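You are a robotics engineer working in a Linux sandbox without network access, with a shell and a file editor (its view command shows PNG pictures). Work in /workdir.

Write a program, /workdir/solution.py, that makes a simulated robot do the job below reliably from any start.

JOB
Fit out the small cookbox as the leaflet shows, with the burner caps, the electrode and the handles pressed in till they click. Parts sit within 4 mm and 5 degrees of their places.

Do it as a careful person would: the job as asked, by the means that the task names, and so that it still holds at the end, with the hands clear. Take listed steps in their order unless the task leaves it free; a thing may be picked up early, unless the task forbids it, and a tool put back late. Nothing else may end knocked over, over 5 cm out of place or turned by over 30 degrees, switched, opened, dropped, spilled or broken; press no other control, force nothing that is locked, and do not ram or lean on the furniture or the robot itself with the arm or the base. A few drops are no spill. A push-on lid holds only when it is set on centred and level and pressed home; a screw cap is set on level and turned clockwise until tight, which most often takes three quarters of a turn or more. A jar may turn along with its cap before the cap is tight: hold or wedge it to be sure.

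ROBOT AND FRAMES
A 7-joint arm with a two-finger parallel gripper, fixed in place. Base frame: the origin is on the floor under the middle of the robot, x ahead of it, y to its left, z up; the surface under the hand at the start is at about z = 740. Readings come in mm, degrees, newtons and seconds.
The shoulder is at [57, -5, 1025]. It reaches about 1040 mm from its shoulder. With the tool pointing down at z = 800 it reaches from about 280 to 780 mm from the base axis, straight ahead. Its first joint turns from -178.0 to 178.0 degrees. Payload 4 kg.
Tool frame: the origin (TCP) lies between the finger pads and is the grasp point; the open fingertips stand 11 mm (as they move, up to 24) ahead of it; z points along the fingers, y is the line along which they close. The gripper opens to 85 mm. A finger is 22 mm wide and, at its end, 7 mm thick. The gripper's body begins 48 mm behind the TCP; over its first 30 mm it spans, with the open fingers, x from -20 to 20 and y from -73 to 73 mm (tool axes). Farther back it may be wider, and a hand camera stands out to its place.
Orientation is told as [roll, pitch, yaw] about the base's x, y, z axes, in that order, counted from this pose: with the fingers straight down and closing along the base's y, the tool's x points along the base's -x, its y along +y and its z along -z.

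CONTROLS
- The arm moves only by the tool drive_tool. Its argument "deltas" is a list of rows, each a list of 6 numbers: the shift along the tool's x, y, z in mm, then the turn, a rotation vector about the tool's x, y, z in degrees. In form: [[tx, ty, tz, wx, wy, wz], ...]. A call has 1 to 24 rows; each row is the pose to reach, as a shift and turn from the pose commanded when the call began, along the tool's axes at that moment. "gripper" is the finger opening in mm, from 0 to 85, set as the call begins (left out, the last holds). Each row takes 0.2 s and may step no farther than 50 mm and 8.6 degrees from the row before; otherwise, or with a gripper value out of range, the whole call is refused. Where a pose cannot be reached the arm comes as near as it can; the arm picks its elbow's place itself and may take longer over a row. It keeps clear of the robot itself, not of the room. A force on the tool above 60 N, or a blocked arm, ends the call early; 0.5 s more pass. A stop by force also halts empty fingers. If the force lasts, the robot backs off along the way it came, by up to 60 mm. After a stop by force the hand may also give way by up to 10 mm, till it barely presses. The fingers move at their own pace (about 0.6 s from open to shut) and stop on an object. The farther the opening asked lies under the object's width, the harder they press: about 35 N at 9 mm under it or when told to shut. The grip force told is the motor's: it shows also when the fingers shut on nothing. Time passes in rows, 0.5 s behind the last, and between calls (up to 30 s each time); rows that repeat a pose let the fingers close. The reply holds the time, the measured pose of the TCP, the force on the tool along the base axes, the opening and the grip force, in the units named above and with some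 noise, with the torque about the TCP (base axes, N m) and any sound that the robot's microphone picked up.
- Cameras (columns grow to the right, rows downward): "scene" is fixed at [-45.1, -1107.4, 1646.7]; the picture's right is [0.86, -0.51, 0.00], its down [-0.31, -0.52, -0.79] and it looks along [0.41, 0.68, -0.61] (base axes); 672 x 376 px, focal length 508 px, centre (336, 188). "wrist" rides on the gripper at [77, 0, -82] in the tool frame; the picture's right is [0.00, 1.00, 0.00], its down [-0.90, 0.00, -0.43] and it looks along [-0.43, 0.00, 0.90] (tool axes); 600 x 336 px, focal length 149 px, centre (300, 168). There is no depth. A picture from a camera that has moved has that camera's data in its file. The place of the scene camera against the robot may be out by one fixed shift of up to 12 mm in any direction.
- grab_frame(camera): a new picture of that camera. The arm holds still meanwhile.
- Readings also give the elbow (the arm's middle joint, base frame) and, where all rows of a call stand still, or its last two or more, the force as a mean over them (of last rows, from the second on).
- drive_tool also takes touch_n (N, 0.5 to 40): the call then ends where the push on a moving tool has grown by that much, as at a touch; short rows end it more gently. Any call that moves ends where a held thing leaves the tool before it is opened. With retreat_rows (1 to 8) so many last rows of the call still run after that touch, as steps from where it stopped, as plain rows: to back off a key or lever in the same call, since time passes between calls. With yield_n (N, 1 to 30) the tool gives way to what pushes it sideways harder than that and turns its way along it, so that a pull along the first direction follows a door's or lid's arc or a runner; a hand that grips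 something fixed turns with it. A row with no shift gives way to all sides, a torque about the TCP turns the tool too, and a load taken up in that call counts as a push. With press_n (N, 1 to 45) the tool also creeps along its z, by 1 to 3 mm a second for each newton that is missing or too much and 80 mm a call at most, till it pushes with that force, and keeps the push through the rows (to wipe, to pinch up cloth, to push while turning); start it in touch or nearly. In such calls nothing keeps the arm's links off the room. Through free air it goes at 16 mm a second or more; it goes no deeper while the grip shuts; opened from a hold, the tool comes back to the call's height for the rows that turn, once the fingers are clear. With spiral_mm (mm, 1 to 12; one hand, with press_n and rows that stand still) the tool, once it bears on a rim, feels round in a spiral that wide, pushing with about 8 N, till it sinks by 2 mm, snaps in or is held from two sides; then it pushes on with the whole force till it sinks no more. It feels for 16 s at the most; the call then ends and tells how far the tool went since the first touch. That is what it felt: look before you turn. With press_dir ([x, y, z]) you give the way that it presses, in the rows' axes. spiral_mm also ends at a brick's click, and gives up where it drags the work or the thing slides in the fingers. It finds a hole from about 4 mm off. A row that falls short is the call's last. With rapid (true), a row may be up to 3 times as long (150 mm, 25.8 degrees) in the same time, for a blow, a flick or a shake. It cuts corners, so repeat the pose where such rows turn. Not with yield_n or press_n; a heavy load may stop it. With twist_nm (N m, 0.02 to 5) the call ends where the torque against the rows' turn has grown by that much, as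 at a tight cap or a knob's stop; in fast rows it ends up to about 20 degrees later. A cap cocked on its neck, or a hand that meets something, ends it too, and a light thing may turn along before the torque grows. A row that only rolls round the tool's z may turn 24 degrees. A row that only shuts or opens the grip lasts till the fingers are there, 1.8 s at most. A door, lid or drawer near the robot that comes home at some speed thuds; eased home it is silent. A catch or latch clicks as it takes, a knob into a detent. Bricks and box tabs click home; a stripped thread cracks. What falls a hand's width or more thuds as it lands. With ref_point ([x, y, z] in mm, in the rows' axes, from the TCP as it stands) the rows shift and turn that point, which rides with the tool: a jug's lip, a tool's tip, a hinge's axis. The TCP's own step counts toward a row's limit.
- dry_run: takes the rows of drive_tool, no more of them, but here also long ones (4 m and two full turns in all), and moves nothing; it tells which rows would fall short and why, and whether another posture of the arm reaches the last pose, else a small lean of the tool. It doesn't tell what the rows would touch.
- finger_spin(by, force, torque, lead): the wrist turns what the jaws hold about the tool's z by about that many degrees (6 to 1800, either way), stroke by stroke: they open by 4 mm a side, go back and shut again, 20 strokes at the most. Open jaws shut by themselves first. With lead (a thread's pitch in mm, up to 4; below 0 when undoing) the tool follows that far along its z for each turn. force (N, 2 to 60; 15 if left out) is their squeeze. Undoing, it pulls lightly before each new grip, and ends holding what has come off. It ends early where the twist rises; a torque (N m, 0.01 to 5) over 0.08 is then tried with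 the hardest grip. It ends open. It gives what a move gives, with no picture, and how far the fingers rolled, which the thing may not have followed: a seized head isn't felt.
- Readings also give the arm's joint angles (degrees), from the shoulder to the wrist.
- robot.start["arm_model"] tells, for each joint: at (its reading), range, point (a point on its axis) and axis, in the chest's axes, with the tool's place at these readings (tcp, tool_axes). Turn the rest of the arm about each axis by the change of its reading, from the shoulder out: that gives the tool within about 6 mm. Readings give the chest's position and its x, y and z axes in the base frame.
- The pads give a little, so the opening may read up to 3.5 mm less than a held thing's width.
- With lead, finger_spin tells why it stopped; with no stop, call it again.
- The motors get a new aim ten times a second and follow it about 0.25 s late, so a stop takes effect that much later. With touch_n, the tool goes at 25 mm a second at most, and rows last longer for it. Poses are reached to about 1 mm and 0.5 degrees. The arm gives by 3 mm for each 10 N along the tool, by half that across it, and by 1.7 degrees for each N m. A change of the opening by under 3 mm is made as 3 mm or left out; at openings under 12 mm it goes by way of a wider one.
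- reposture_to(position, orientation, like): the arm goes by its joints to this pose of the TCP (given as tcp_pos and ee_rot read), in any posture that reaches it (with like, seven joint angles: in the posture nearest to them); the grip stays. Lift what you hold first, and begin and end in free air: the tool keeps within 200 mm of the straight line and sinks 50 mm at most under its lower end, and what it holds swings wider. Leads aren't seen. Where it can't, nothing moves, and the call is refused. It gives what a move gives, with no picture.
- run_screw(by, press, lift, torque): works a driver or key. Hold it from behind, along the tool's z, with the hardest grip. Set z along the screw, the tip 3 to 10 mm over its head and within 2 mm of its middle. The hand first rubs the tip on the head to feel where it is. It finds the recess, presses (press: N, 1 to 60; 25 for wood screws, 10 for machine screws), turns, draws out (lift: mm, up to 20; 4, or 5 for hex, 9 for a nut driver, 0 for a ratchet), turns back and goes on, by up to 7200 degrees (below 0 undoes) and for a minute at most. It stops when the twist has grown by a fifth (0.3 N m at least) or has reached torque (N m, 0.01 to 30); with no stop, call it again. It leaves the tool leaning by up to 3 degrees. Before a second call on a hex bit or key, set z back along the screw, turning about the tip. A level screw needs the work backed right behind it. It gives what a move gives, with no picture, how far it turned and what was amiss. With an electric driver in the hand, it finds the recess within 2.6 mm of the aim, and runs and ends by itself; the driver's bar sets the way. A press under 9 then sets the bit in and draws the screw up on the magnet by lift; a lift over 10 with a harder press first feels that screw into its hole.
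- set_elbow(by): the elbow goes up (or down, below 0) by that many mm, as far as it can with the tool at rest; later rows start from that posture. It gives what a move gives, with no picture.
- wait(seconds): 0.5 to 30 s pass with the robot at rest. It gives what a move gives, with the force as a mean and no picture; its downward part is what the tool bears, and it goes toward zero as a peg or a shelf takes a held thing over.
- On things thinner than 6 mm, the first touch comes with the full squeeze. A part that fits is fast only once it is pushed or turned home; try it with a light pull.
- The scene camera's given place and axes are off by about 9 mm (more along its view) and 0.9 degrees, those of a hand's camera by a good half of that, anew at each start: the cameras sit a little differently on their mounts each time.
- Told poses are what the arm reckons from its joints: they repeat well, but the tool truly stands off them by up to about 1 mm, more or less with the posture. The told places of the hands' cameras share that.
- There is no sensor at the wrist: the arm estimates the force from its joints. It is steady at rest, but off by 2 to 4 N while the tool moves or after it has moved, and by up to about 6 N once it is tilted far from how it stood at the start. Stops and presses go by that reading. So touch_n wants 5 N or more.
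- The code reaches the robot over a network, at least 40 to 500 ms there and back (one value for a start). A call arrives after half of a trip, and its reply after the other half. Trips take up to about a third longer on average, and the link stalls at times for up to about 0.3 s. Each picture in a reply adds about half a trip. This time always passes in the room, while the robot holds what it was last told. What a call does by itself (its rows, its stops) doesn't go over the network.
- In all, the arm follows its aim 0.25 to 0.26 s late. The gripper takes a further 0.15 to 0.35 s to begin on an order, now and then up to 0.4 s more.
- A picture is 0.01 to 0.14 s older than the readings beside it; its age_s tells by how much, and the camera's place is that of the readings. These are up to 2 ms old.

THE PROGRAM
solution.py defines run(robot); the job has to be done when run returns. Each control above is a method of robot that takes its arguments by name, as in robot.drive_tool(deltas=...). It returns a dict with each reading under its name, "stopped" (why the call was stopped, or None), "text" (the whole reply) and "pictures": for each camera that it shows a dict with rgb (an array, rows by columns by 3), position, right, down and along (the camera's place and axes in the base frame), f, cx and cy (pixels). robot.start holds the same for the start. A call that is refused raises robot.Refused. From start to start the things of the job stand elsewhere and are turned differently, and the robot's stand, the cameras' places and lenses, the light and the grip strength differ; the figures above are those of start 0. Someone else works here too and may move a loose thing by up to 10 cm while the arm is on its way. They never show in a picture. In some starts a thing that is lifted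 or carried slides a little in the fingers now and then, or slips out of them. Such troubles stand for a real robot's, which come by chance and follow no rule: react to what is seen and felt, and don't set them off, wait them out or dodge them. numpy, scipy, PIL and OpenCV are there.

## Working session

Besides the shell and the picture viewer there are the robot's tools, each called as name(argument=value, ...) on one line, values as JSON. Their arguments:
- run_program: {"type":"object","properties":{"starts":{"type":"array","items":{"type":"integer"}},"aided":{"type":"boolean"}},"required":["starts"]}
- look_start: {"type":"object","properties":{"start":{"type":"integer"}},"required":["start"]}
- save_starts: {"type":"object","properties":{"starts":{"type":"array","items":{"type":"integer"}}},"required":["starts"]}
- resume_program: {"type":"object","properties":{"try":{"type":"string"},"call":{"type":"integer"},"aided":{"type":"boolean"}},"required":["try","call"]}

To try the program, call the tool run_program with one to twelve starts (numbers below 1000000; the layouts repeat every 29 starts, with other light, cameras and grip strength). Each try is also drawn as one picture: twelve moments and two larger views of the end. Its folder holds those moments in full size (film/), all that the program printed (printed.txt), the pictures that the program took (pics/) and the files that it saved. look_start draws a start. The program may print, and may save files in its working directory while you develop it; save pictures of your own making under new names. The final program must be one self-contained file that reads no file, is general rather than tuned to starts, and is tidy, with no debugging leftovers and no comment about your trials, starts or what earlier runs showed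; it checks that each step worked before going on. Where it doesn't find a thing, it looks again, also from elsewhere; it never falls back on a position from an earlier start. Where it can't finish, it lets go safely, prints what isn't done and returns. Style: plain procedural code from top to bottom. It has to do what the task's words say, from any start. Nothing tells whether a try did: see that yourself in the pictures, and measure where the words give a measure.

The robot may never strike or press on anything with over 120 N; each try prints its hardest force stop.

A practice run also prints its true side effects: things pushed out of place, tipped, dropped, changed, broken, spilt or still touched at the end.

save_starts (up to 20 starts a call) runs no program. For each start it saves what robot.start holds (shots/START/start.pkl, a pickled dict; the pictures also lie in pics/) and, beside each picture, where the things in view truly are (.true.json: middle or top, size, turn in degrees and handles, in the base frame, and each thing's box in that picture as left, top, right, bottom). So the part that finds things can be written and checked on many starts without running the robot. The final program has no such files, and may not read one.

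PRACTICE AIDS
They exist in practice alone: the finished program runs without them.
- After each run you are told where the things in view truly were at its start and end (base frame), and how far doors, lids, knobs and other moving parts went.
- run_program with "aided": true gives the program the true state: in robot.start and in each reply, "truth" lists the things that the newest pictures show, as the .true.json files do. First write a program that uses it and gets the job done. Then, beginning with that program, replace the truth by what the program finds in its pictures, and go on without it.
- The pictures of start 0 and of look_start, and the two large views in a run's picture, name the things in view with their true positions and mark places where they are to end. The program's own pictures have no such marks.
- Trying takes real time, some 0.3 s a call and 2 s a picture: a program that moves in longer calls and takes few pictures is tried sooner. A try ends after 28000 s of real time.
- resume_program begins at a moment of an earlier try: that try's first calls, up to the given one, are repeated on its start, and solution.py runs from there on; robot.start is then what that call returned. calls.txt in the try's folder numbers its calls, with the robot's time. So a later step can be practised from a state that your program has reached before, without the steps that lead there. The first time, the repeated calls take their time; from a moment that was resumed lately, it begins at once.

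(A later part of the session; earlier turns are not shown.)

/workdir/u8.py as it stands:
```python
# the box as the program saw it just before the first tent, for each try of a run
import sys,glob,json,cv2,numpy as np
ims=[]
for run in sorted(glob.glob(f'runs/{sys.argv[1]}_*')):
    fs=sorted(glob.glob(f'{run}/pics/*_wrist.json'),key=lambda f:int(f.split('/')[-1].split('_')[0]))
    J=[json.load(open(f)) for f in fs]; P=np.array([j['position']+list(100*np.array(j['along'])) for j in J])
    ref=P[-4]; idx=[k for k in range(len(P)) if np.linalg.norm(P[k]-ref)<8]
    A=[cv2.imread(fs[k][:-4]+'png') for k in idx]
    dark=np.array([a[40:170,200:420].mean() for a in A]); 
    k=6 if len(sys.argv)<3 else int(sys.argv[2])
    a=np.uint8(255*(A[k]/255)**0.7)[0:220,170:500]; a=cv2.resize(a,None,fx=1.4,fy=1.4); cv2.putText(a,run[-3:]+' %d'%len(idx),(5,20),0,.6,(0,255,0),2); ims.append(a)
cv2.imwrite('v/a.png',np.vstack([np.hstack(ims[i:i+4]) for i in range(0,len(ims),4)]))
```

```bash
cd /workdir && cat src/c_vision.py src/d_find.py
```

```text
# ---------------------------------------------------------------- pictures

def make_thing(kind, pose):
    return SimpleNamespace(kind=kind, shape=SHAPES[kind], pose=pose, seat=None, score=0)


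def without(things, left_out):
    return [thing for thing in things if not any(thing is other for other in left_out)]


def best_of(things):
    return max(things, key=lambda thing: thing.score)


def make_view(picture):
    told = shift(*picture["position"])
    told[:3, :3] = Rotation.from_matrix(np.c_[picture["right"], picture["down"], picture["along"]]).as_matrix()
    return SimpleNamespace(told=told, tool=S.tool, gap=S.gap, focal=picture["f"], clear=None,
                           middle=np.array([picture["cx"], picture["cy"]]) - 0.5,
                           rgb=cv2.GaussianBlur(picture["rgb"].astype(np.float32), (0, 0), 0.6))


def photo():
    view = make_view(S.robot.grab_frame(camera="wrist")["pictures"]["wrist"])
    mask_hand(view)
    return view


def project(view, points):
    """Pixel places of points; those behind the camera land far outside the picture."""
    seen = apply(inv(view.told @ S.mount), points)
    depth = seen[..., 2:]
    return np.where(depth > 5, view.focal * seen[..., :2] / np.maximum(depth, 5) + view.middle, -999)


def sample(image, pixels, method=cv2.INTER_LINEAR):
    """Values of an image at pixel places."""
    count = pixels.size // 2
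    values = cv2.remap(image, np.resize(pixels.astype(np.float32), (count // 256 + 1, 256, 2)), None, method)
    return values.reshape(-1, *image.shape[2:])[:count].reshape(pixels.shape[:-1] + image.shape[2:])


def paint(image, pixels, value, margin=0):
    """Fills the convex hull of some pixel places, widened by a margin."""
    outline = cv2.convexHull(pixels.round().astype(np.int32))
    cv2.fillConvexPoly(image, outline, value)
    cv2.polylines(image, [outline], True, value, max(1, 2 * margin))


def mask_hand(view):
    """Notes which pixels of a view the gripper leaves clear."""
    view.clear = np.zeros(view.rgb.shape[:2], np.uint8)
    view.clear[3:-3, 3:-3] = 1
    for solid in hand_shape(round(view.gap)).solids[:-2]:
        pixels = project(view, apply(view.tool, np.maximum(solid, [-99, -99, -72])))
        paint(view.clear, pixels[pixels[:, 1] > 0], 0, 2)


def in_sight(view, points, others):
    """Which points lie in the picture and are hidden neither by the gripper nor by other things."""
    seen = sample(view.clear, project(view, points), cv2.INTER_NEAREST) > 0
    for other in others:
        local = apply(inv(other.pose), points[seen])
        ways = unit((inv(other.pose) @ view.told @ S.mount)[:3, 3] - local)
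        near = np.flatnonzero(norm(np.cross(local, ways), axis=1) < other.shape.radius)
        free = np.ones(len(local), bool)
        for planes in other.shape.planes:
            enter, leave = crossing(planes, local[near], ways[near])
            hit = np.maximum(enter, 0.3) < leave
            free[near[hit]], near = False, near[~hit]
        seen[seen] = free
    return seen


# ---------------------------------------------------------------- fitting shapes to edges

def shown_edges(thing, view, others, outline):
    """Indices of the edge samples that a view shows; with outline, only those against the background."""
    shape = thing.shape
    ways = unit((inv(thing.pose) @ view.told @ S.mount)[:3, 3] - shape.points)
    left, right = (ways * shape.left).sum(1) > 0, (ways * shape.right).sum(1) > 0
    index = np.flatnonzero((left != right) | (left & right & shape.sharp & (not outline)))
    for planes in shape.planes if outline else ():
        enter, leave = crossing(planes, shape.points[index], ways[index])
        index = index[enter > leave]
    return index[in_sight(view, apply(thing.pose, shape.points[index]), [thing, *others])]


def match_edges(thing, view, index, reach):
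    """Looks across each edge sample for the picture's edge, up to reach pixels away.

    Gives the points, the pixels by which they move per mm, the offsets found and their weights.
    """
    points = apply(thing.pose, thing.shape.points[index])
    pixels = project(view, points)
    rates = project(view, points[:, None] + 0.01 * np.eye(3)) * 100 - 100 * pixels[:, None]
    along = np.einsum("ni,nij->nj", thing.shape.along[index] @ thing.pose[:3, :3].T, rates)
    length, along = norm(along, axis=1), unit(along)
    across = along[:, ::-1] * [1, -1]
    steps = np.arange(-reach - 1, reach + 1.01, 0.5)
    lines = pixels[:, None] + steps[:, None] * across[:, None]
    strips = [sample(view.rgb, lines + side * along[:, None], cv2.INTER_CUBIC) / S.table_colour @ CONTRAST
              for side in (-0.7, 0.7)]
    profile = (strips[0] + strips[1]) / 2
    slope = norm(profile[:, 2:] - profile[:, :-2], axis=2)
    before, here, after = slope[:, :-2], slope[:, 1:-1], slope[:, 2:]
    askew = norm(strips[0] - strips[1], axis=2)[:, 2:-2]
    light = np.maximum(profile[:, 2:-2, 0], 0) + 0.15
    strength = (here > before) * (here >= after) * (here - 0.5 * askew) / light
    best = np.arange(len(index)), (strength * light ** 0.6 * np.exp(-1.1 * (steps[2:-2] / reach) ** 2)).argmax(1)
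    fine = 0.25 * (before - after)[best] / np.minimum((before - 2 * here + after)[best], -1e-6)
    return SimpleNamespace(points=points, rates=np.einsum("nij,nj->ni", rates, across),
                           length=np.minimum(length, 4) / 2,
                           offsets=steps[2:-2][best[1]] + np.clip(fine, -0.25, 0.25),
                           weights=np.clip((strength[best] - 0.025) / 0.12, 0, 1))


def fit(thing, views, spread, reaches=(3, 2, 1.5), others=(), axes=np.eye(4), trust=0):
    """Moves a thing till its edges match the views, and returns the share of them that is borne out.

    spread tells how far it may be off, as shifts along and turns about the given axes.
    With trust, the camera mount is corrected too, and the views count that much toward it.
    """
    prior = np.diag(1 / np.square([*spread, *[1e-4] * 6]))
    if trust:
        prior[6:, 6:] = S.mount_certainty / trust
    moved = np.zeros(12)
    for reach in reaches:
        rows, matches = [], []
        for view in views:
            index = shown_edges(thing, view, others, reach > 3)
            if len(index):
                match, lens = match_edges(thing, view, index, reach), view.told @ S.mount
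                swings = [np.radians(np.cross(match.points - pose[:3, 3], match.rates)) for pose in (thing.pose, lens)]
                rows.append(np.c_[match.rates @ axes[:3, :3], swings[0] @ axes[:3, :3],
                                  -match.rates @ lens[:3, :3], -swings[1] @ lens[:3, :3]])
                matches.append((match.offsets, match.weights, match.length))
        if not rows:
            return 0.0
        rows, (offsets, weights, length) = np.concatenate(rows), np.concatenate(matches, axis=1)
        step = np.zeros(12)
        for scale in reach * np.array([1, 0.6, 0.4, 0.3, 0.25, 0.25, 0.25]):
            weighted = rows.T * weights * length / (1 + ((offsets - rows @ step) / scale) ** 2)
            step = np.linalg.solve(weighted @ rows + prior, weighted @ offsets - prior @ moved)
        moved += step
        thing.pose = nudged(thing.pose, (step[:6].reshape(2, 3) @ axes[:3, :3].T).ravel())
        S.mount = S.mount @ nudged(np.eye(4), step[6:] * bool(trust))
    if trust:
        S.mount_certainty = trust * inv(inv(weighted @ rows + prior)[6:, 6:])
    return np.average(weights * np.exp(-((offsets - rows @ step) / 0.9) ** 2), weights=length)


def edge_merit(thing, views, poses, others=(), outline=True, reach=1.5):
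    """For poses near a thing's own, how much contrast the views show across its edges, up to reach pixels away."""
    merit = np.zeros(len(poses))
    for view in views:
        index = shown_edges(thing, view, others, outline)
        stride = len(index) // (150 if outline else 400) + 1
        if len(index):
            points, along = thing.shape.points[index[::stride]], thing.shape.along[index[::stride]]
            pixels = project(view, apply(poses, points))
            across = unit(project(view, apply(poses, points + along)) - pixels)[..., ::-1] * [reach, -reach]
            left, right = (sample(view.rgb, pixels + side) / S.table_colour @ CONTRAST for side in (across, -across))
            contrast = norm(left - right, axis=2) / (left[..., 0] + right[..., 0] + 0.3)
            merit += (np.tanh(4 * contrast) * sample(view.clear, pixels, cv2.INTER_NEAREST)).sum(1)
    return merit


def scan(thing, views, poses, others=(), outline=True):
    """Puts a thing at whichever of these nearby poses lays its edges best on those of the views."""
    merit = edge_merit(thing, views, poses, others, outline)
    thing.pose = poses[merit.argmax()] if merit.any() else thing.pose


def breed(thing, poses, merit, spreads, count):
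    """Moves a thing to a pose of high merit, by scattering the best poses so far by each spread in turn."""
    levers = norm(thing.shape.corners[:, [[1, 2], [0, 2], [0, 1]]], axis=2).max(0)
    for spread in spreads:
        steps = np.tile(np.eye(4), (count, 1, 1))
        steps[:, :3, :3] = Rotation.from_rotvec(S.random.normal(0, spread, (count, 3)) / (levers + 8)).as_matrix()
        steps[:, :3, 3] = S.random.normal(0, spread, (count, 3)) * S.random.choice([0.2, 0.6, 1.5], (count, 3))
        poses = np.r_[poses, np.resize(poses, steps.shape) @ steps]
        poses = poses[np.argsort(-merit(poses))[:count // 20]]
        thing.pose = poses[0]


def calibrate_on_fingers(views):
    """Finds how the camera sits on its mount from the open fingers, which stay put in all these views."""
    still = SimpleNamespace(**vars(views[0]))
    offsets = [between(inv(still.tool) @ still.told, inv(view.tool) @ view.told) for view in views]
    S.camera = nudged(inv(still.tool) @ still.told, np.mean(offsets, axis=0))
    still.told, still.clear = S.camera, np.ones_like(still.clear)
    still.rgb = np.percentile([view.rgb for view in views], 80, axis=0).astype(np.float32)
    pads = SimpleNamespace(shape=pads_shape(still.gap), pose=np.eye(4))
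    links = SimpleNamespace(shape=make_shape(hand_shape(round(still.gap)).solids[3:9:5]), pose=np.eye(4))
    S.mount, S.mount_certainty = np.eye(4), np.diag(1 / np.square([5, 5, 6, 0.5, 0.5, 0.5]))
    scan(pads, [still], around(pads.pose, S.camera, x=(14, 2), y=(14, 2), z=(24, 3)), [links])
    scan(pads, [still], around(pads.pose, S.camera, x=(3, 1), y=(3, 1), z=(4, 1)), [links])
    S.mount, pads.pose = inv(pads.pose @ S.camera) @ S.camera, np.eye(4)
    return fit(pads, [still], [1e-4] * 6, (3, 2, 1.5, 1.5), [links], trust=4)
```

```bash
cd /workdir && cp solution.py old/final_v5.py && rm -rf old/src_v5 && cp -r src old/src_v5 && grep -n 'truth\|open(\|pickle\|start [0-9]' solution.py; grep -n 'print(' solution.py; grep -n '#' solution.py | cut -c1-150
```

```text
1078:        print("The arm could not go back to its usual posture.")
1901:        print(f"The {plan.part.kind} slipped out of the fingers.")
1938:        print("Nothing is done: the cookbox was not found.")
1952:    print("Not fitted: " + ", ".join(left) if left else "The cookbox is fitted out.")
16:S = SimpleNamespace()                       # all that is known about the robot and the table
18:DOWN = np.diag([-1.0, 1.0, -1.0, 1.0])      # fingers straight down, closing along y
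20:CONTRAST = np.array([[0.33, 1.5, 0], [0.34, -1.5, -1.5], [0.33, 0, 1.5]])      # rgb to light, red, blue
22:PLAN = np.moveaxis(np.mgrid[-420:420:CELL, -680:680:CELL, :1][..., 0], 0, -1)    # map cells around the cookbox
26:# ---------------------------------------------------------------- poses
93:# ---------------------------------------------------------------- the arm
196:# ---------------------------------------------------------------- shapes, as unions of convex solids
258:        solids += [block(s * 104.3, s * 108.7, -139.7, 139.7, 12.2, 90.2),      # walls
260:                   rod(s * 106.5, 90.2, 2.05, -139.7, 139.7)[:, [1, 0, 2]],     # rim
262:                   block(-36, 36, s * 139.7, s * 166.1, 67.8, 77.4),            # handle bracket
263:                   block(s * 87.7, s * 104.3, -135.3, 135.3, 48.5, 53),         # tent ledge
264:                   block(-104.3, 104.3, s * 128.2, s * 135.3, 75.6, 81),        # grate ledges
266:                   block(57.3, 80.2, s * 60.5, s * 83.7, 14, 35.1),             # post and peg
268:                   block(-75.9, -68.3, s * 59, s * 85, 14, 25.2),               # beds of cradle and fork
344:# For each kind: how many there are, their colour and the height at which it shows best, how far off
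345:# their height may be, the fit that is beyond doubt, and the ways in which they come to rest.
360:# The steps of the leaflet: each kind's places in the cookbox, and the turn after which a part is the same again.
369:# The parts that click, and how far over their seats the press begins.
373:# ---------------------------------------------------------------- pictures
447:# ---------------------------------------------------------------- fitting shapes to edges
575:# ---------------------------------------------------------------- finding things
670:    if shape.radius < 30:       # strips along walls and edges are no small parts
726:            lead = np.percentile(own, 60, axis=0) - np.percentile(other, 75, axis=0)      # lighter, or bluer
741:    toppled = {"handle": 1.15, "burner": 1}.get(thing.kind, 0.88)      # these two show fewer edges once they topple
986:    if part.kind == "burner" and seen.pose[2, 2] < 0.5 and not on_end(seen):      # with no slots, its roll hardly shows
990:    if part.kind in CLICKING and norm(lean) < 9:      # so small a lean hardly shows on a small part
1000:# ---------------------------------------------------------------- keeping clear
1114:# ---------------------------------------------------------------- choosing grips and moves
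1116:# Ways to take hold of a part: the frame in which the fingers come down and close along y, the width
1117:# there, how deep they go, the places along x, the steepest pitch, and a handicap.
1143:# The same for sliding a part over the table: with the fingers shut on it, or else with their tips pressed on it.
1162:# How a part may be put down to be taken anew. A tent that is put on its side is then tipped upright.
1251:    usable &= (abs(table.tools[:, 2, 1]) < 0.1) | (kind not in ("tube", "handle"))      # these roll in a slanting grip
1367:        # An upright tent is pushed on a slope or pulled by its ridge.
1417:# ---------------------------------------------------------------- looking around
1462:    sides = np.copysign([0, 1, 1], [0, start, -start])      # the hand stays between its start and straight ahead
1578:    for thing in seen:      # these two may be faint, but two sightings that agree bear each other out
1625:# ---------------------------------------------------------------- handling parts
1772:    # Nothing stays hanging on open fingers that point straight down.
1827:        # A long part tips away from a wall that it met.
```

run_program(starts=[157,158,159,160,161,162,163,164,165,166,167,168])

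```text
start 157: the program ran to its end; ended at 1061 s after 540 calls; force stops 0; side effects: none; picture: runs/053_start157/film.png
truly, at the start (base frame, mm): short burner middle [399.0, 219.0, 759.0], turned 180.0 degrees; small grate middle [475.0, -484.0, 745.0], turned -6.0 degrees; short burner middle [453.0, 219.0, 759.0], turned 180.0 degrees; small grate middle [697.0, -451.0, 745.0], turned 179.0 degrees; short heat tent middle [519.0, 264.0, 752.0], turned 5.0 degrees; short heat tent middle [617.0, 217.0, 752.0], turned 17.0 degrees; short heat tent middle [739.0, 304.0, 752.0], turned -7.0 degrees; crossover tube middle [460.0, -197.0, 747.0], turned -94.0 degrees; burner cap middle [476.0, 27.0, 749.0], turned -7.0 degrees; burner cap middle [475.0, -48.0, 749.0], turned -66.0 degrees; carry handle middle [396.0, -31.0, 763.0], turned 0.0 degrees; carry handle middle [419.0, -307.0, 757.0], turned -101.0 degrees; spark electrode middle [440.0, 81.0, 760.0], turned 179.0 degrees; small cookbox middle [619.0, -109.0, 786.0], turned -90.0 degrees
truly, at the end (base frame, mm): small grate middle [619.0, -42.0, 827.0], turned 90.0 degrees; small grate middle [619.0, -177.0, 827.0], turned -90.0 degrees; short heat tent middle [619.0, -109.0, 806.0], turned -90.0 degrees; short heat tent middle [619.0, -37.0, 806.0], turned -90.0 degrees; short heat tent middle [619.0, -181.0, 806.0], turned -90.0 degrees; crossover tube middle [639.0, -109.0, 778.0], turned -90.0 degrees; carry handle middle [619.0, -264.0, 823.0], turned 90.0 degrees; carry handle middle [619.0, 46.0, 823.0], turned -90.0 degrees; small cookbox middle [619.0, -109.0, 786.0], turned -90.0 degrees
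The burner slipped out of the fingers.
The cookbox is fitted out.

start 158: the program ran to its end; ended at 904 s after 534 calls; force stops 0; side effects: none; picture: runs/053_start158/film.png
truly, at the start (base frame, mm): short burner middle [472.0, -92.0, 759.0], turned 135.0 degrees; small grate middle [55.0, -581.0, 745.0], turned -45.0 degrees; short burner middle [510.0, -130.0, 759.0], turned 135.0 degrees; small grate middle [222.0, -775.0, 745.0], turned 111.0 degrees; short heat tent middle [560.0, -183.0, 752.0], turned -55.0 degrees; short heat tent middle [662.0, -252.0, 752.0], turned -45.0 degrees; short heat tent middle [737.0, -320.0, 752.0], turned -28.0 degrees; crossover tube middle [367.0, -305.0, 747.0], turned -127.0 degrees; burner cap middle [294.0, -319.0, 749.0], turned -140.0 degrees; burner cap middle [7.0, -493.0, 749.0], turned 115.0 degrees; carry handle middle [293.0, -267.0, 763.0], turned -45.0 degrees; carry handle middle [216.0, -440.0, 750.0], turned 83.0 degrees; spark electrode middle [155.0, -479.0, 760.0], turned 26.0 degrees
truly, at the end (base frame, mm): small grate middle [444.0, -432.0, 827.0], turned 45.0 degrees; small grate middle [349.0, -528.0, 827.0], turned -135.0 degrees; short heat tent middle [397.0, -479.0, 806.0], turned -135.0 degrees; short heat tent middle [447.0, -428.0, 806.0], turned -135.0 degrees; short heat tent middle [345.0, -529.0, 806.0], turned -135.0 degrees; crossover tube middle [411.0, -493.0, 778.0], turned -135.0 degrees; carry handle middle [506.0, -369.0, 823.0], turned 45.0 degrees; carry handle middle [287.0, -589.0, 823.0], turned 45.0 degrees; small cookbox middle [396.0, -479.0, 786.0], turned -135.0 degrees
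The cookbox is fitted out.

start 159: the program ran to its end; ended at 904 s after 470 calls; force stops 0; side effects: none; picture: runs/053_start159/film.png
truly, at the start (base frame, mm): short burner middle [298.0, 323.0, 759.0], turned 1.0 degrees; small grate middle [351.0, -285.0, 745.0], turned 7.0 degrees; short burner middle [353.0, 369.0, 759.0], turned 180.0 degrees; small grate middle [521.0, -290.0, 745.0], turned 2.0 degrees; short heat tent middle [441.0, 465.0, 752.0], turned 6.0 degrees; short heat tent middle [526.0, 383.0, 752.0], turned 1.0 degrees; short heat tent middle [653.0, 456.0, 752.0], turned -166.0 degrees; crossover tube middle [368.0, 127.0, 747.0], turned -109.0 degrees; burner cap middle [364.0, -7.0, 749.0], turned 130.0 degrees; burner cap middle [428.0, 294.0, 749.0], turned -33.0 degrees; carry handle middle [253.0, 114.0, 757.0], turned 175.0 degrees; carry handle middle [296.0, -40.0, 763.0], turned 0.0 degrees; spark electrode middle [553.0, 248.0, 760.0], turned -10.0 degrees; small cookbox middle [519.0, 41.0, 786.0], turned -90.0 degrees; cookbox leaflet middle [764.0, 63.0, 873.0], turned -84.0 degrees
truly, at the end (base frame, mm): small grate middle [519.0, -26.0, 827.0], turned 90.0 degrees; short burner middle [517.0, -31.0, 778.0], turned -90.0 degrees; small grate middle [520.0, 108.0, 827.0], turned 90.0 degrees; short heat tent middle [519.0, -31.0, 806.0], turned -90.0 degrees; short heat tent middle [519.0, 41.0, 806.0], turned -90.0 degrees; short heat tent middle [520.0, 113.0, 806.0], turned -90.0 degrees; crossover tube middle [540.0, 41.0, 778.0], turned -90.0 degrees; carry handle middle [519.0, 196.0, 823.0], turned 90.0 degrees; carry handle middle [519.0, -114.0, 823.0], turned 90.0 degrees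; small cookbox middle [519.0, 41.0, 786.0], turned -90.0 degrees; cookbox leaflet middle [764.0, 63.0, 873.0], turned -84.0 degrees
The cookbox is fitted out.

start 160: the program ran to its end; ended at 1011 s after 570 calls; force stops 0; side effects: none; picture: runs/053_start160/film.png
truly, at the start (base frame, mm): short burner middle [92.0, 401.0, 759.0], turned -135.0 degrees; small grate middle [681.0, -113.0, 745.0], turned 39.0 degrees; short burner middle [49.0, 535.0, 752.0], turned 49.0 degrees; small grate middle [816.0, 156.0, 745.0], turned 43.0 degrees; short heat tent middle [205.0, 499.0, 752.0], turned 44.0 degrees; short heat tent middle [277.0, 540.0, 752.0], turned 48.0 degrees; short heat tent middle [375.0, 647.0, 752.0], turned 135.0 degrees; crossover tube middle [213.0, 338.0, 747.0], turned -162.0 degrees; burner cap middle [331.0, 266.0, 749.0], turned -24.0 degrees; burner cap middle [599.0, 67.0, 749.0], turned 131.0 degrees; carry handle middle [258.0, 179.0, 757.0], turned -139.0 degrees; carry handle middle [357.0, 210.0, 759.0], turned 112.0 degrees; spark electrode middle [411.0, 157.0, 760.0], turned -161.0 degrees; small cookbox middle [479.0, 325.0, 786.0], turned -45.0 degrees
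truly, at the end (base frame, mm): small grate middle [432.0, 372.0, 827.0], turned 135.0 degrees; small grate middle [527.0, 278.0, 827.0], turned 135.0 degrees; short heat tent middle [429.0, 376.0, 806.0], turned -45.0 degrees; short heat tent middle [479.0, 325.0, 806.0], turned -45.0 degrees; short heat tent middle [531.0, 275.0, 806.0], turned 135.0 degrees; crossover tube middle [494.0, 339.0, 778.0], turned 135.0 degrees; carry handle middle [589.0, 216.0, 823.0], turned 135.0 degrees; carry handle middle [370.0, 435.0, 823.0], turned -45.0 degrees; small cookbox middle [479.0, 325.0, 786.0], turned -45.0 degrees
The grate slipped out of the fingers.
The cookbox is fitted out.

start 161: the program ran to its end; ended at 806 s after 470 calls; force stops 0; side effects: none; picture: runs/053_start161/film.png
truly, at the start (base frame, mm): short burner middle [449.0, 269.0, 759.0], turned 180.0 degrees; small grate middle [479.0, -399.0, 745.0], turned -1.0 degrees; short burner middle [503.0, 269.0, 759.0], turned 180.0 degrees; small grate middle [692.0, -351.0, 745.0], turned 64.0 degrees; short heat tent middle [585.0, 238.0, 752.0], turned 170.0 degrees; short heat tent middle [750.0, 222.0, 752.0], turned 5.0 degrees; short heat tent middle [825.0, 205.0, 752.0], turned 3.0 degrees; crossover tube middle [494.0, 77.0, 747.0], turned -110.0 degrees; burner cap middle [515.0, -231.0, 749.0], turned -91.0 degrees; burner cap middle [509.0, -131.0, 749.0], turned -110.0 degrees; carry handle middle [673.0, 241.0, 757.0], turned 155.0 degrees; carry handle middle [446.0, -140.0, 763.0], turned 0.0 degrees; spark electrode middle [532.0, 454.0, 760.0], turned 102.0 degrees; small cookbox middle [669.0, -59.0, 786.0], turned -90.0 degrees
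truly, at the end (base frame, mm): short burner middle [667.0, -132.0, 778.0], turned -90.0 degrees; small grate middle [670.0, 8.0, 827.0], turned 90.0 degrees; small grate middle [669.0, -126.0, 827.0], turned 90.0 degrees; short heat tent middle [670.0, 13.0, 806.0], turned 90.0 degrees; short heat tent middle [670.0, -59.0, 806.0], turned -90.0 degrees; short heat tent middle [670.0, -131.0, 806.0], turned -90.0 degrees; crossover tube middle [690.0, -59.0, 778.0], turned 90.0 degrees; carry handle middle [669.0, -214.0, 823.0], turned 90.0 degrees; carry handle middle [669.0, 96.0, 823.0], turned 90.0 degrees; small cookbox middle [669.0, -59.0, 786.0], turned -90.0 degrees
The cookbox is fitted out.

start 162: the program ran to its end; ended at 866 s after 508 calls; force stops 0; side effects: none; picture: runs/053_start162/film.png
truly, at the start (base frame, mm): short burner middle [472.0, -92.0, 759.0], turned 135.0 degrees; small grate middle [40.0, -594.0, 745.0], turned -41.0 degrees; short burner middle [510.0, -130.0, 759.0], turned 135.0 degrees; small grate middle [189.0, -795.0, 745.0], turned -140.0 degrees; short heat tent middle [653.0, -197.0, 752.0], turned -46.0 degrees; short heat tent middle [579.0, -345.0, 752.0], turned 51.0 degrees; short heat tent middle [770.0, -290.0, 752.0], turned 163.0 degrees; crossover tube middle [308.0, -327.0, 747.0], turned -135.0 degrees; burner cap middle [384.0, -300.0, 749.0], turned 149.0 degrees; carry handle middle [293.0, -267.0, 763.0], turned -45.0 degrees; carry handle middle [448.0, -230.0, 757.0], turned -143.0 degrees; spark electrode middle [351.0, -150.0, 760.0], turned 91.0 degrees
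truly, at the end (base frame, mm): small grate middle [444.0, -431.0, 827.0], turned 45.0 degrees; small grate middle [349.0, -527.0, 827.0], turned -135.0 degrees; short heat tent middle [447.0, -428.0, 806.0], turned -135.0 degrees; short heat tent middle [396.0, -479.0, 806.0], turned 45.0 degrees; short heat tent middle [345.0, -530.0, 806.0], turned -135.0 degrees; crossover tube middle [411.0, -493.0, 778.0], turned -135.0 degrees; carry handle middle [287.0, -589.0, 823.0], turned 45.0 degrees; carry handle middle [506.0, -370.0, 823.0], turned -135.0 degrees; small cookbox middle [396.0, -479.0, 786.0], turned -135.0 degrees
The cookbox is fitted out.

start 163: the program ran to its end; ended at 841 s after 475 calls; force stops 0; side effects: none; picture: runs/053_start163/film.png
truly, at the start (base frame, mm): short burner middle [578.0, 14.0, 759.0], turned 135.0 degrees; small grate middle [170.0, -478.0, 745.0], turned 130.0 degrees; short burner middle [616.0, -24.0, 759.0], turned 135.0 degrees; small grate middle [342.0, -647.0, 745.0], turned 129.0 degrees; short heat tent middle [662.0, -110.0, 752.0], turned 132.0 degrees; short heat tent middle [751.0, -124.0, 752.0], turned -47.0 degrees; short heat tent middle [874.0, -225.0, 752.0], turned 4.0 degrees; crossover tube middle [753.0, -325.0, 747.0], turned 36.0 degrees; burner cap middle [498.0, -82.0, 749.0], turned 49.0 degrees; burner cap middle [313.0, -335.0, 749.0], turned -41.0 degrees; carry handle middle [399.0, -161.0, 763.0], turned -45.0 degrees; carry handle middle [287.0, -273.0, 763.0], turned -45.0 degrees; spark electrode middle [536.0, 38.0, 760.0], turned 90.0 degrees; small cookbox middle [502.0, -373.0, 786.0], turned -135.0 degrees
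truly, at the end (base frame, mm): short burner middle [552.0, -321.0, 778.0], turned -135.0 degrees; small grate middle [455.0, -421.0, 827.0], turned -135.0 degrees; small grate middle [550.0, -326.0, 827.0], turned -135.0 degrees; short heat tent middle [451.0, -425.0, 806.0], turned 45.0 degrees; short heat tent middle [502.0, -374.0, 806.0], turned -135.0 degrees; short heat tent middle [553.0, -323.0, 806.0], turned 45.0 degrees; crossover tube middle [516.0, -387.0, 778.0], turned 45.0 degrees; carry handle middle [612.0, -264.0, 823.0], turned -135.0 degrees; carry handle middle [393.0, -483.0, 823.0], turned 45.0 degrees; small cookbox middle [502.0, -373.0, 786.0], turned -135.0 degrees
The cookbox is fitted out.

start 164: the program ran to its end; ended at 1105 s after 569 calls; force stops 0; side effects: none; picture: runs/053_start164/film.png
truly, at the start (base frame, mm): short burner middle [22.0, 472.0, 759.0], turned -135.0 degrees; small grate middle [560.0, 16.0, 745.0], turned 21.0 degrees; short burner middle [60.0, 510.0, 759.0], turned -135.0 degrees; small grate middle [773.0, 264.0, 745.0], turned 153.0 degrees; short heat tent middle [132.0, 555.0, 752.0], turned 36.0 degrees; short heat tent middle [166.0, 640.0, 752.0], turned 41.0 degrees; short heat tent middle [296.0, 725.0, 752.0], turned -96.0 degrees; crossover tube middle [109.0, 400.0, 747.0], turned -126.0 degrees; burner cap middle [370.0, 224.0, 749.0], turned -43.0 degrees; carry handle middle [196.0, 293.0, 763.0], turned 45.0 degrees; carry handle middle [245.0, 172.0, 750.0], turned -132.0 degrees; spark electrode middle [317.0, 277.0, 760.0], turned -140.0 degrees
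truly, at the end (base frame, mm): short burner middle [458.0, 344.0, 778.0], turned -45.0 degrees; small grate middle [457.0, 349.0, 827.0], turned 135.0 degrees; short burner middle [356.0, 445.0, 778.0], turned -45.0 degrees; small grate middle [362.0, 445.0, 827.0], turned 135.0 degrees; short heat tent middle [408.0, 396.0, 806.0], turned -45.0 degrees; short heat tent middle [459.0, 346.0, 806.0], turned 135.0 degrees; short heat tent middle [357.0, 447.0, 806.0], turned -45.0 degrees; crossover tube middle [422.0, 410.0, 778.0], turned -45.0 degrees; carry handle middle [299.0, 506.0, 823.0], turned -45.0 degrees; carry handle middle [518.0, 286.0, 823.0], turned 135.0 degrees; small cookbox middle [409.0, 396.0, 786.0], turned -45.0 degrees
The tent slipped out of the fingers.
The cookbox is fitted out.

start 165: the program ran to its end; ended at 1040 s after 507 calls; force stops 0; side effects: none; picture: runs/053_start165/film.png
truly, at the start (base frame, mm): short burner middle [399.0, 319.0, 759.0], turned 180.0 degrees; small grate middle [457.0, -309.0, 745.0], turned 172.0 degrees; short burner middle [453.0, 319.0, 759.0], turned 180.0 degrees; small grate middle [683.0, -338.0, 745.0], turned -83.0 degrees; short heat tent middle [521.0, 329.0, 752.0], turned 2.0 degrees; short heat tent middle [631.0, 331.0, 752.0], turned -20.0 degrees; short heat tent middle [822.0, 389.0, 752.0], turned -164.0 degrees; crossover tube middle [486.0, 71.0, 747.0], turned -89.0 degrees; burner cap middle [467.0, 194.0, 749.0], turned 55.0 degrees; burner cap middle [775.0, -189.0, 749.0], turned 23.0 degrees; carry handle middle [445.0, -153.0, 760.0], turned 78.0 degrees; carry handle middle [473.0, -48.0, 757.0], turned 167.0 degrees; spark electrode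 middle [429.0, 207.0, 760.0], turned -165.0 degrees; small cookbox middle [619.0, -9.0, 786.0], turned -90.0 degrees
truly, at the end (base frame, mm): small grate middle [619.0, 58.0, 827.0], turned -90.0 degrees; small grate middle [620.0, -76.0, 827.0], turned -90.0 degrees; short heat tent middle [620.0, 64.0, 806.0], turned -90.0 degrees; short heat tent middle [619.0, -8.0, 806.0], turned -90.0 degrees; short heat tent middle [619.0, -80.0, 806.0], turned 90.0 degrees; crossover tube middle [639.0, -8.0, 778.0], turned 90.0 degrees; carry handle middle [619.0, -164.0, 823.0], turned 90.0 degrees; carry handle middle [619.0, 146.0, 823.0], turned -90.0 degrees; small cookbox middle [619.0, -9.0, 786.0], turned -90.0 degrees
The cookbox is fitted out.

start 166: the program ran to its end; ended at 818 s after 476 calls; force stops 0; side effects: none; picture: runs/053_start166/film.png
truly, at the start (base frame, mm): short burner middle [449.0, 319.0, 759.0], turned 180.0 degrees; small grate middle [502.0, -387.0, 745.0], turned 179.0 degrees; short burner middle [503.0, 319.0, 759.0], turned 180.0 degrees; small grate middle [716.0, -328.0, 745.0], turned 17.0 degrees; short heat tent middle [586.0, 338.0, 752.0], turned 1.0 degrees; short heat tent middle [667.0, 334.0, 752.0], turned 1.0 degrees; short heat tent middle [806.0, 242.0, 752.0], turned -96.0 degrees; crossover tube middle [516.0, -114.0, 747.0], turned -89.0 degrees; burner cap middle [514.0, 25.0, 749.0], turned 10.0 degrees; burner cap middle [418.0, -240.0, 749.0], turned 9.0 degrees; carry handle middle [446.0, 69.0, 763.0], turned 0.0 degrees; carry handle middle [446.0, -90.0, 763.0], turned 0.0 degrees; spark electrode middle [475.0, 176.0, 760.0], turned 175.0 degrees; small cookbox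 middle [669.0, -9.0, 786.0], turned -90.0 degrees
truly, at the end (base frame, mm): short burner middle [667.0, -81.0, 778.0], turned -90.0 degrees; small grate middle [669.0, 58.0, 827.0], turned -90.0 degrees; short burner middle [667.0, 63.0, 778.0], turned -90.0 degrees; small grate middle [670.0, -77.0, 827.0], turned 90.0 degrees; short heat tent middle [669.0, -9.0, 806.0], turned -90.0 degrees; short heat tent middle [669.0, 63.0, 806.0], turned -90.0 degrees; short heat tent middle [669.0, -80.0, 806.0], turned -90.0 degrees; crossover tube middle [689.0, -8.0, 778.0], turned -90.0 degrees; carry handle middle [669.0, -164.0, 823.0], turned -90.0 degrees; carry handle middle [669.0, 146.0, 823.0], turned 90.0 degrees; small cookbox middle [669.0, -9.0, 786.0], turned -90.0 degrees
The cookbox is fitted out.

start 167: the program ran to its end; ended at 871 s after 484 calls; force stops 0; side effects: none; picture: runs/053_start167/film.png
truly, at the start (base frame, mm): short burner middle [349.0, 369.0, 759.0], turned 180.0 degrees; small grate middle [440.0, -285.0, 745.0], turned -178.0 degrees; short burner middle [403.0, 369.0, 759.0], turned 180.0 degrees; small grate middle [646.0, -305.0, 745.0], turned -28.0 degrees; short heat tent middle [577.0, 375.0, 752.0], turned -28.0 degrees; short heat tent middle [403.0, 171.0, 752.0], turned 180.0 degrees; short heat tent middle [771.0, 405.0, 752.0], turned -7.0 degrees; burner cap middle [402.0, 30.0, 749.0], turned -48.0 degrees; burner cap middle [433.0, -144.0, 749.0], turned -28.0 degrees; carry handle middle [346.0, 119.0, 763.0], turned 0.0 degrees; carry handle middle [346.0, -40.0, 763.0], turned 0.0 degrees; spark electrode middle [403.0, -53.0, 760.0], turned 76.0 degrees; small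 cookbox middle [569.0, 41.0, 786.0], turned -90.0 degrees
truly, at the end (base frame, mm): small grate middle [570.0, -27.0, 827.0], turned -90.0 degrees; small grate middle [569.0, 108.0, 827.0], turned -90.0 degrees; short heat tent middle [570.0, -32.0, 806.0], turned -90.0 degrees; short heat tent middle [569.0, 41.0, 806.0], turned 90.0 degrees; short heat tent middle [569.0, 113.0, 806.0], turned -90.0 degrees; crossover tube middle [590.0, 40.0, 778.0], turned -90.0 degrees; carry handle middle [569.0, -114.0, 823.0], turned -90.0 degrees; carry handle middle [569.0, 196.0, 823.0], turned 91.0 degrees; small cookbox middle [569.0, 41.0, 786.0], turned -90.0 degrees
The cookbox is fitted out.

start 168: the program ran to its end; ended at 1117 s after 614 calls; force stops 0; side effects: none; picture: runs/053_start168/film.png
truly, at the start (base frame, mm): short burner middle [349.0, 369.0, 759.0], turned 180.0 degrees; small grate middle [395.0, -360.0, 745.0], turned 10.0 degrees; short burner middle [403.0, 369.0, 759.0], turned 180.0 degrees; small grate middle [582.0, -326.0, 745.0], turned -170.0 degrees; short heat tent middle [462.0, 364.0, 752.0], turned 2.0 degrees; short heat tent middle [559.0, 372.0, 752.0], turned 7.0 degrees; short heat tent middle [707.0, 392.0, 752.0], turned 38.0 degrees; crossover tube middle [418.0, 95.0, 747.0], turned -92.0 degrees; burner cap middle [400.0, 208.0, 749.0], turned -41.0 degrees; burner cap middle [452.0, -187.0, 749.0], turned -120.0 degrees; carry handle middle [416.0, -29.0, 757.0], turned 163.0 degrees; carry handle middle [345.0, -163.0, 750.0], turned 56.0 degrees; spark electrode middle [306.0, 290.0, 760.0], turned -135.0 degrees; small cookbox middle [569.0, 41.0, 786.0], turned -90.0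 degrees
truly, at the end (base frame, mm): small grate middle [569.0, -27.0, 827.0], turned 90.0 degrees; small grate middle [570.0, 109.0, 827.0], turned 90.0 degrees; short heat tent middle [569.0, 42.0, 806.0], turned -90.0 degrees; short heat tent middle [570.0, -31.0, 806.0], turned -90.0 degrees; short heat tent middle [569.0, 113.0, 806.0], turned 90.0 degrees; crossover tube middle [589.0, 41.0, 778.0], turned -90.0 degrees; carry handle middle [569.0, -114.0, 823.0], turned -90.0 degrees; carry handle middle [569.0, 196.0, 823.0], turned 89.0 degrees; small cookbox middle [569.0, 41.0, 786.0], turned -90.0 degrees
The grate slipped out of the fingers.
The handle slipped out of the fingers.
The cookbox is fitted out.
```

```bash
cd /workdir && cmp solution.py old/final_v5.py && cmp solution.py runs/053_start168/solution.py && echo same; sed -i 's/k=6 if len(sys.argv)<3 else int(sys.argv\[2\])/k=len(idx)-8 if run.endswith("157") else 6/' u8.py; python u8.py 053
```

```text
same
```

View /workdir/v/a.png

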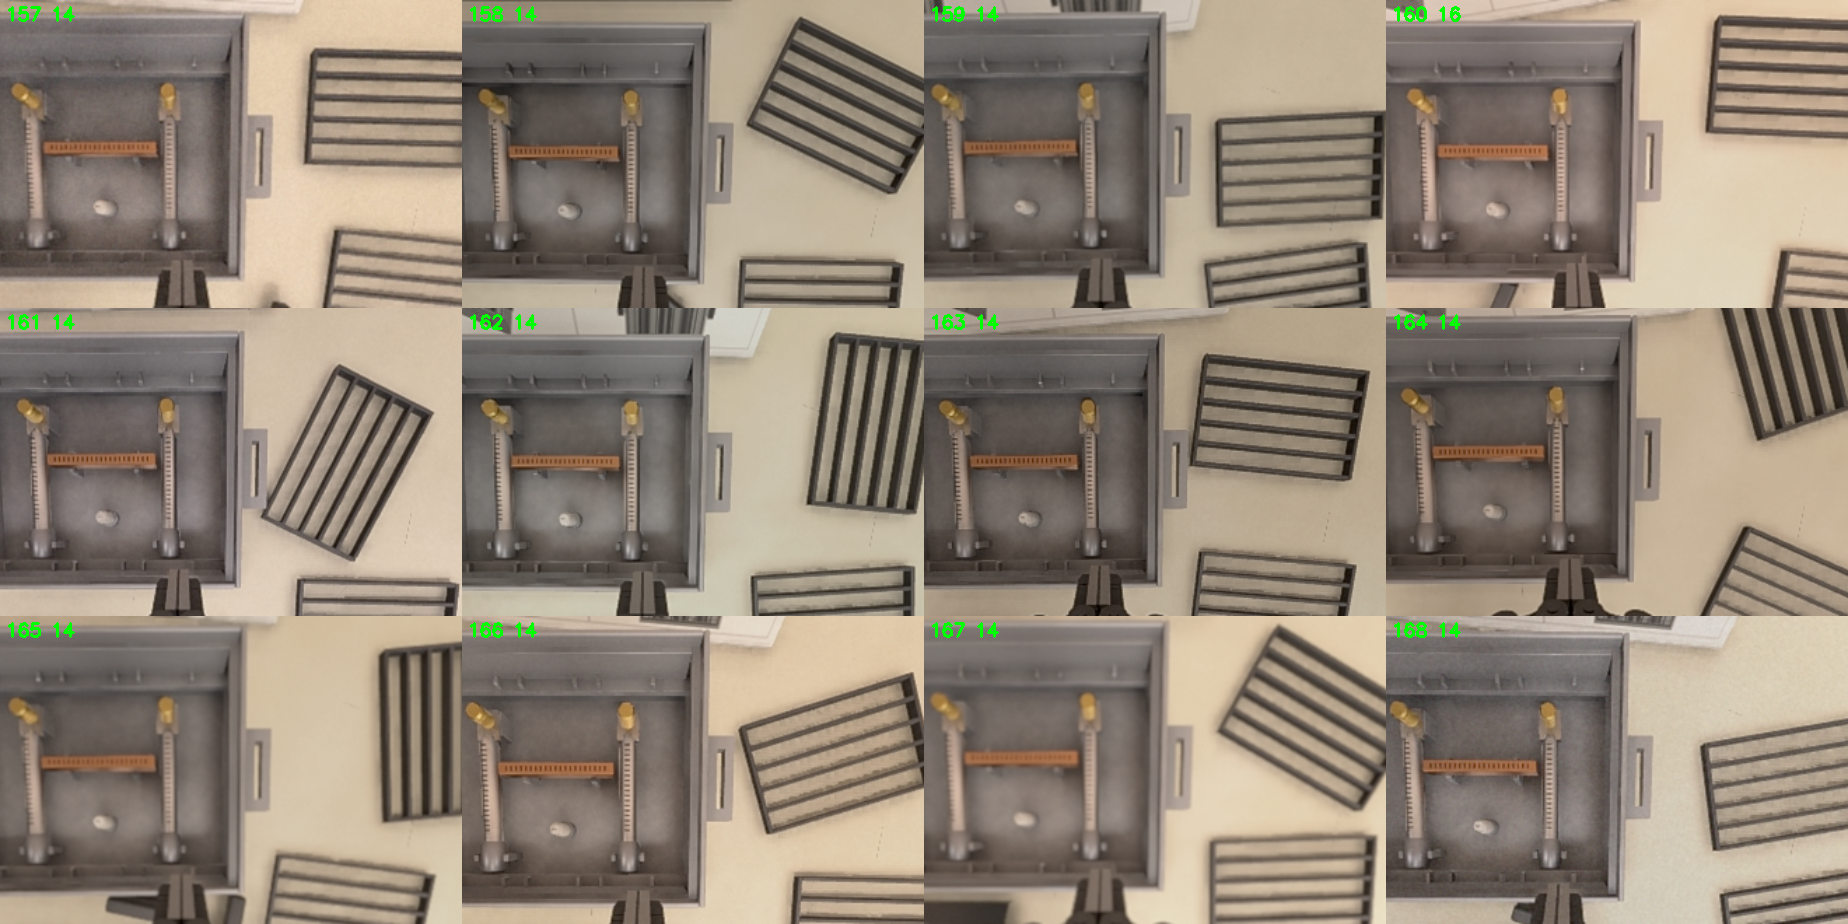

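View /workdir/runs/053_start168/film.png

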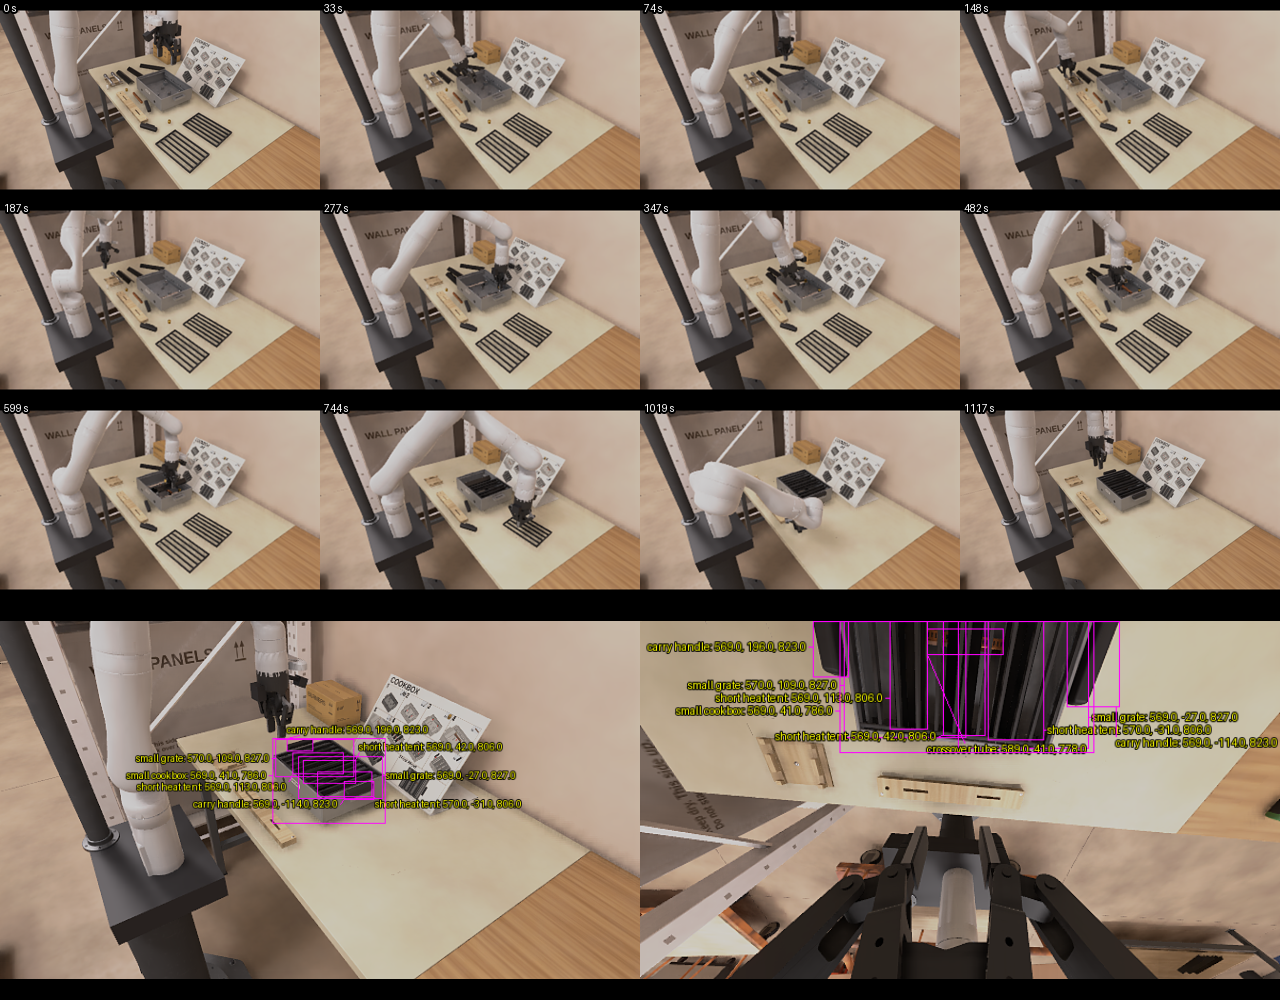

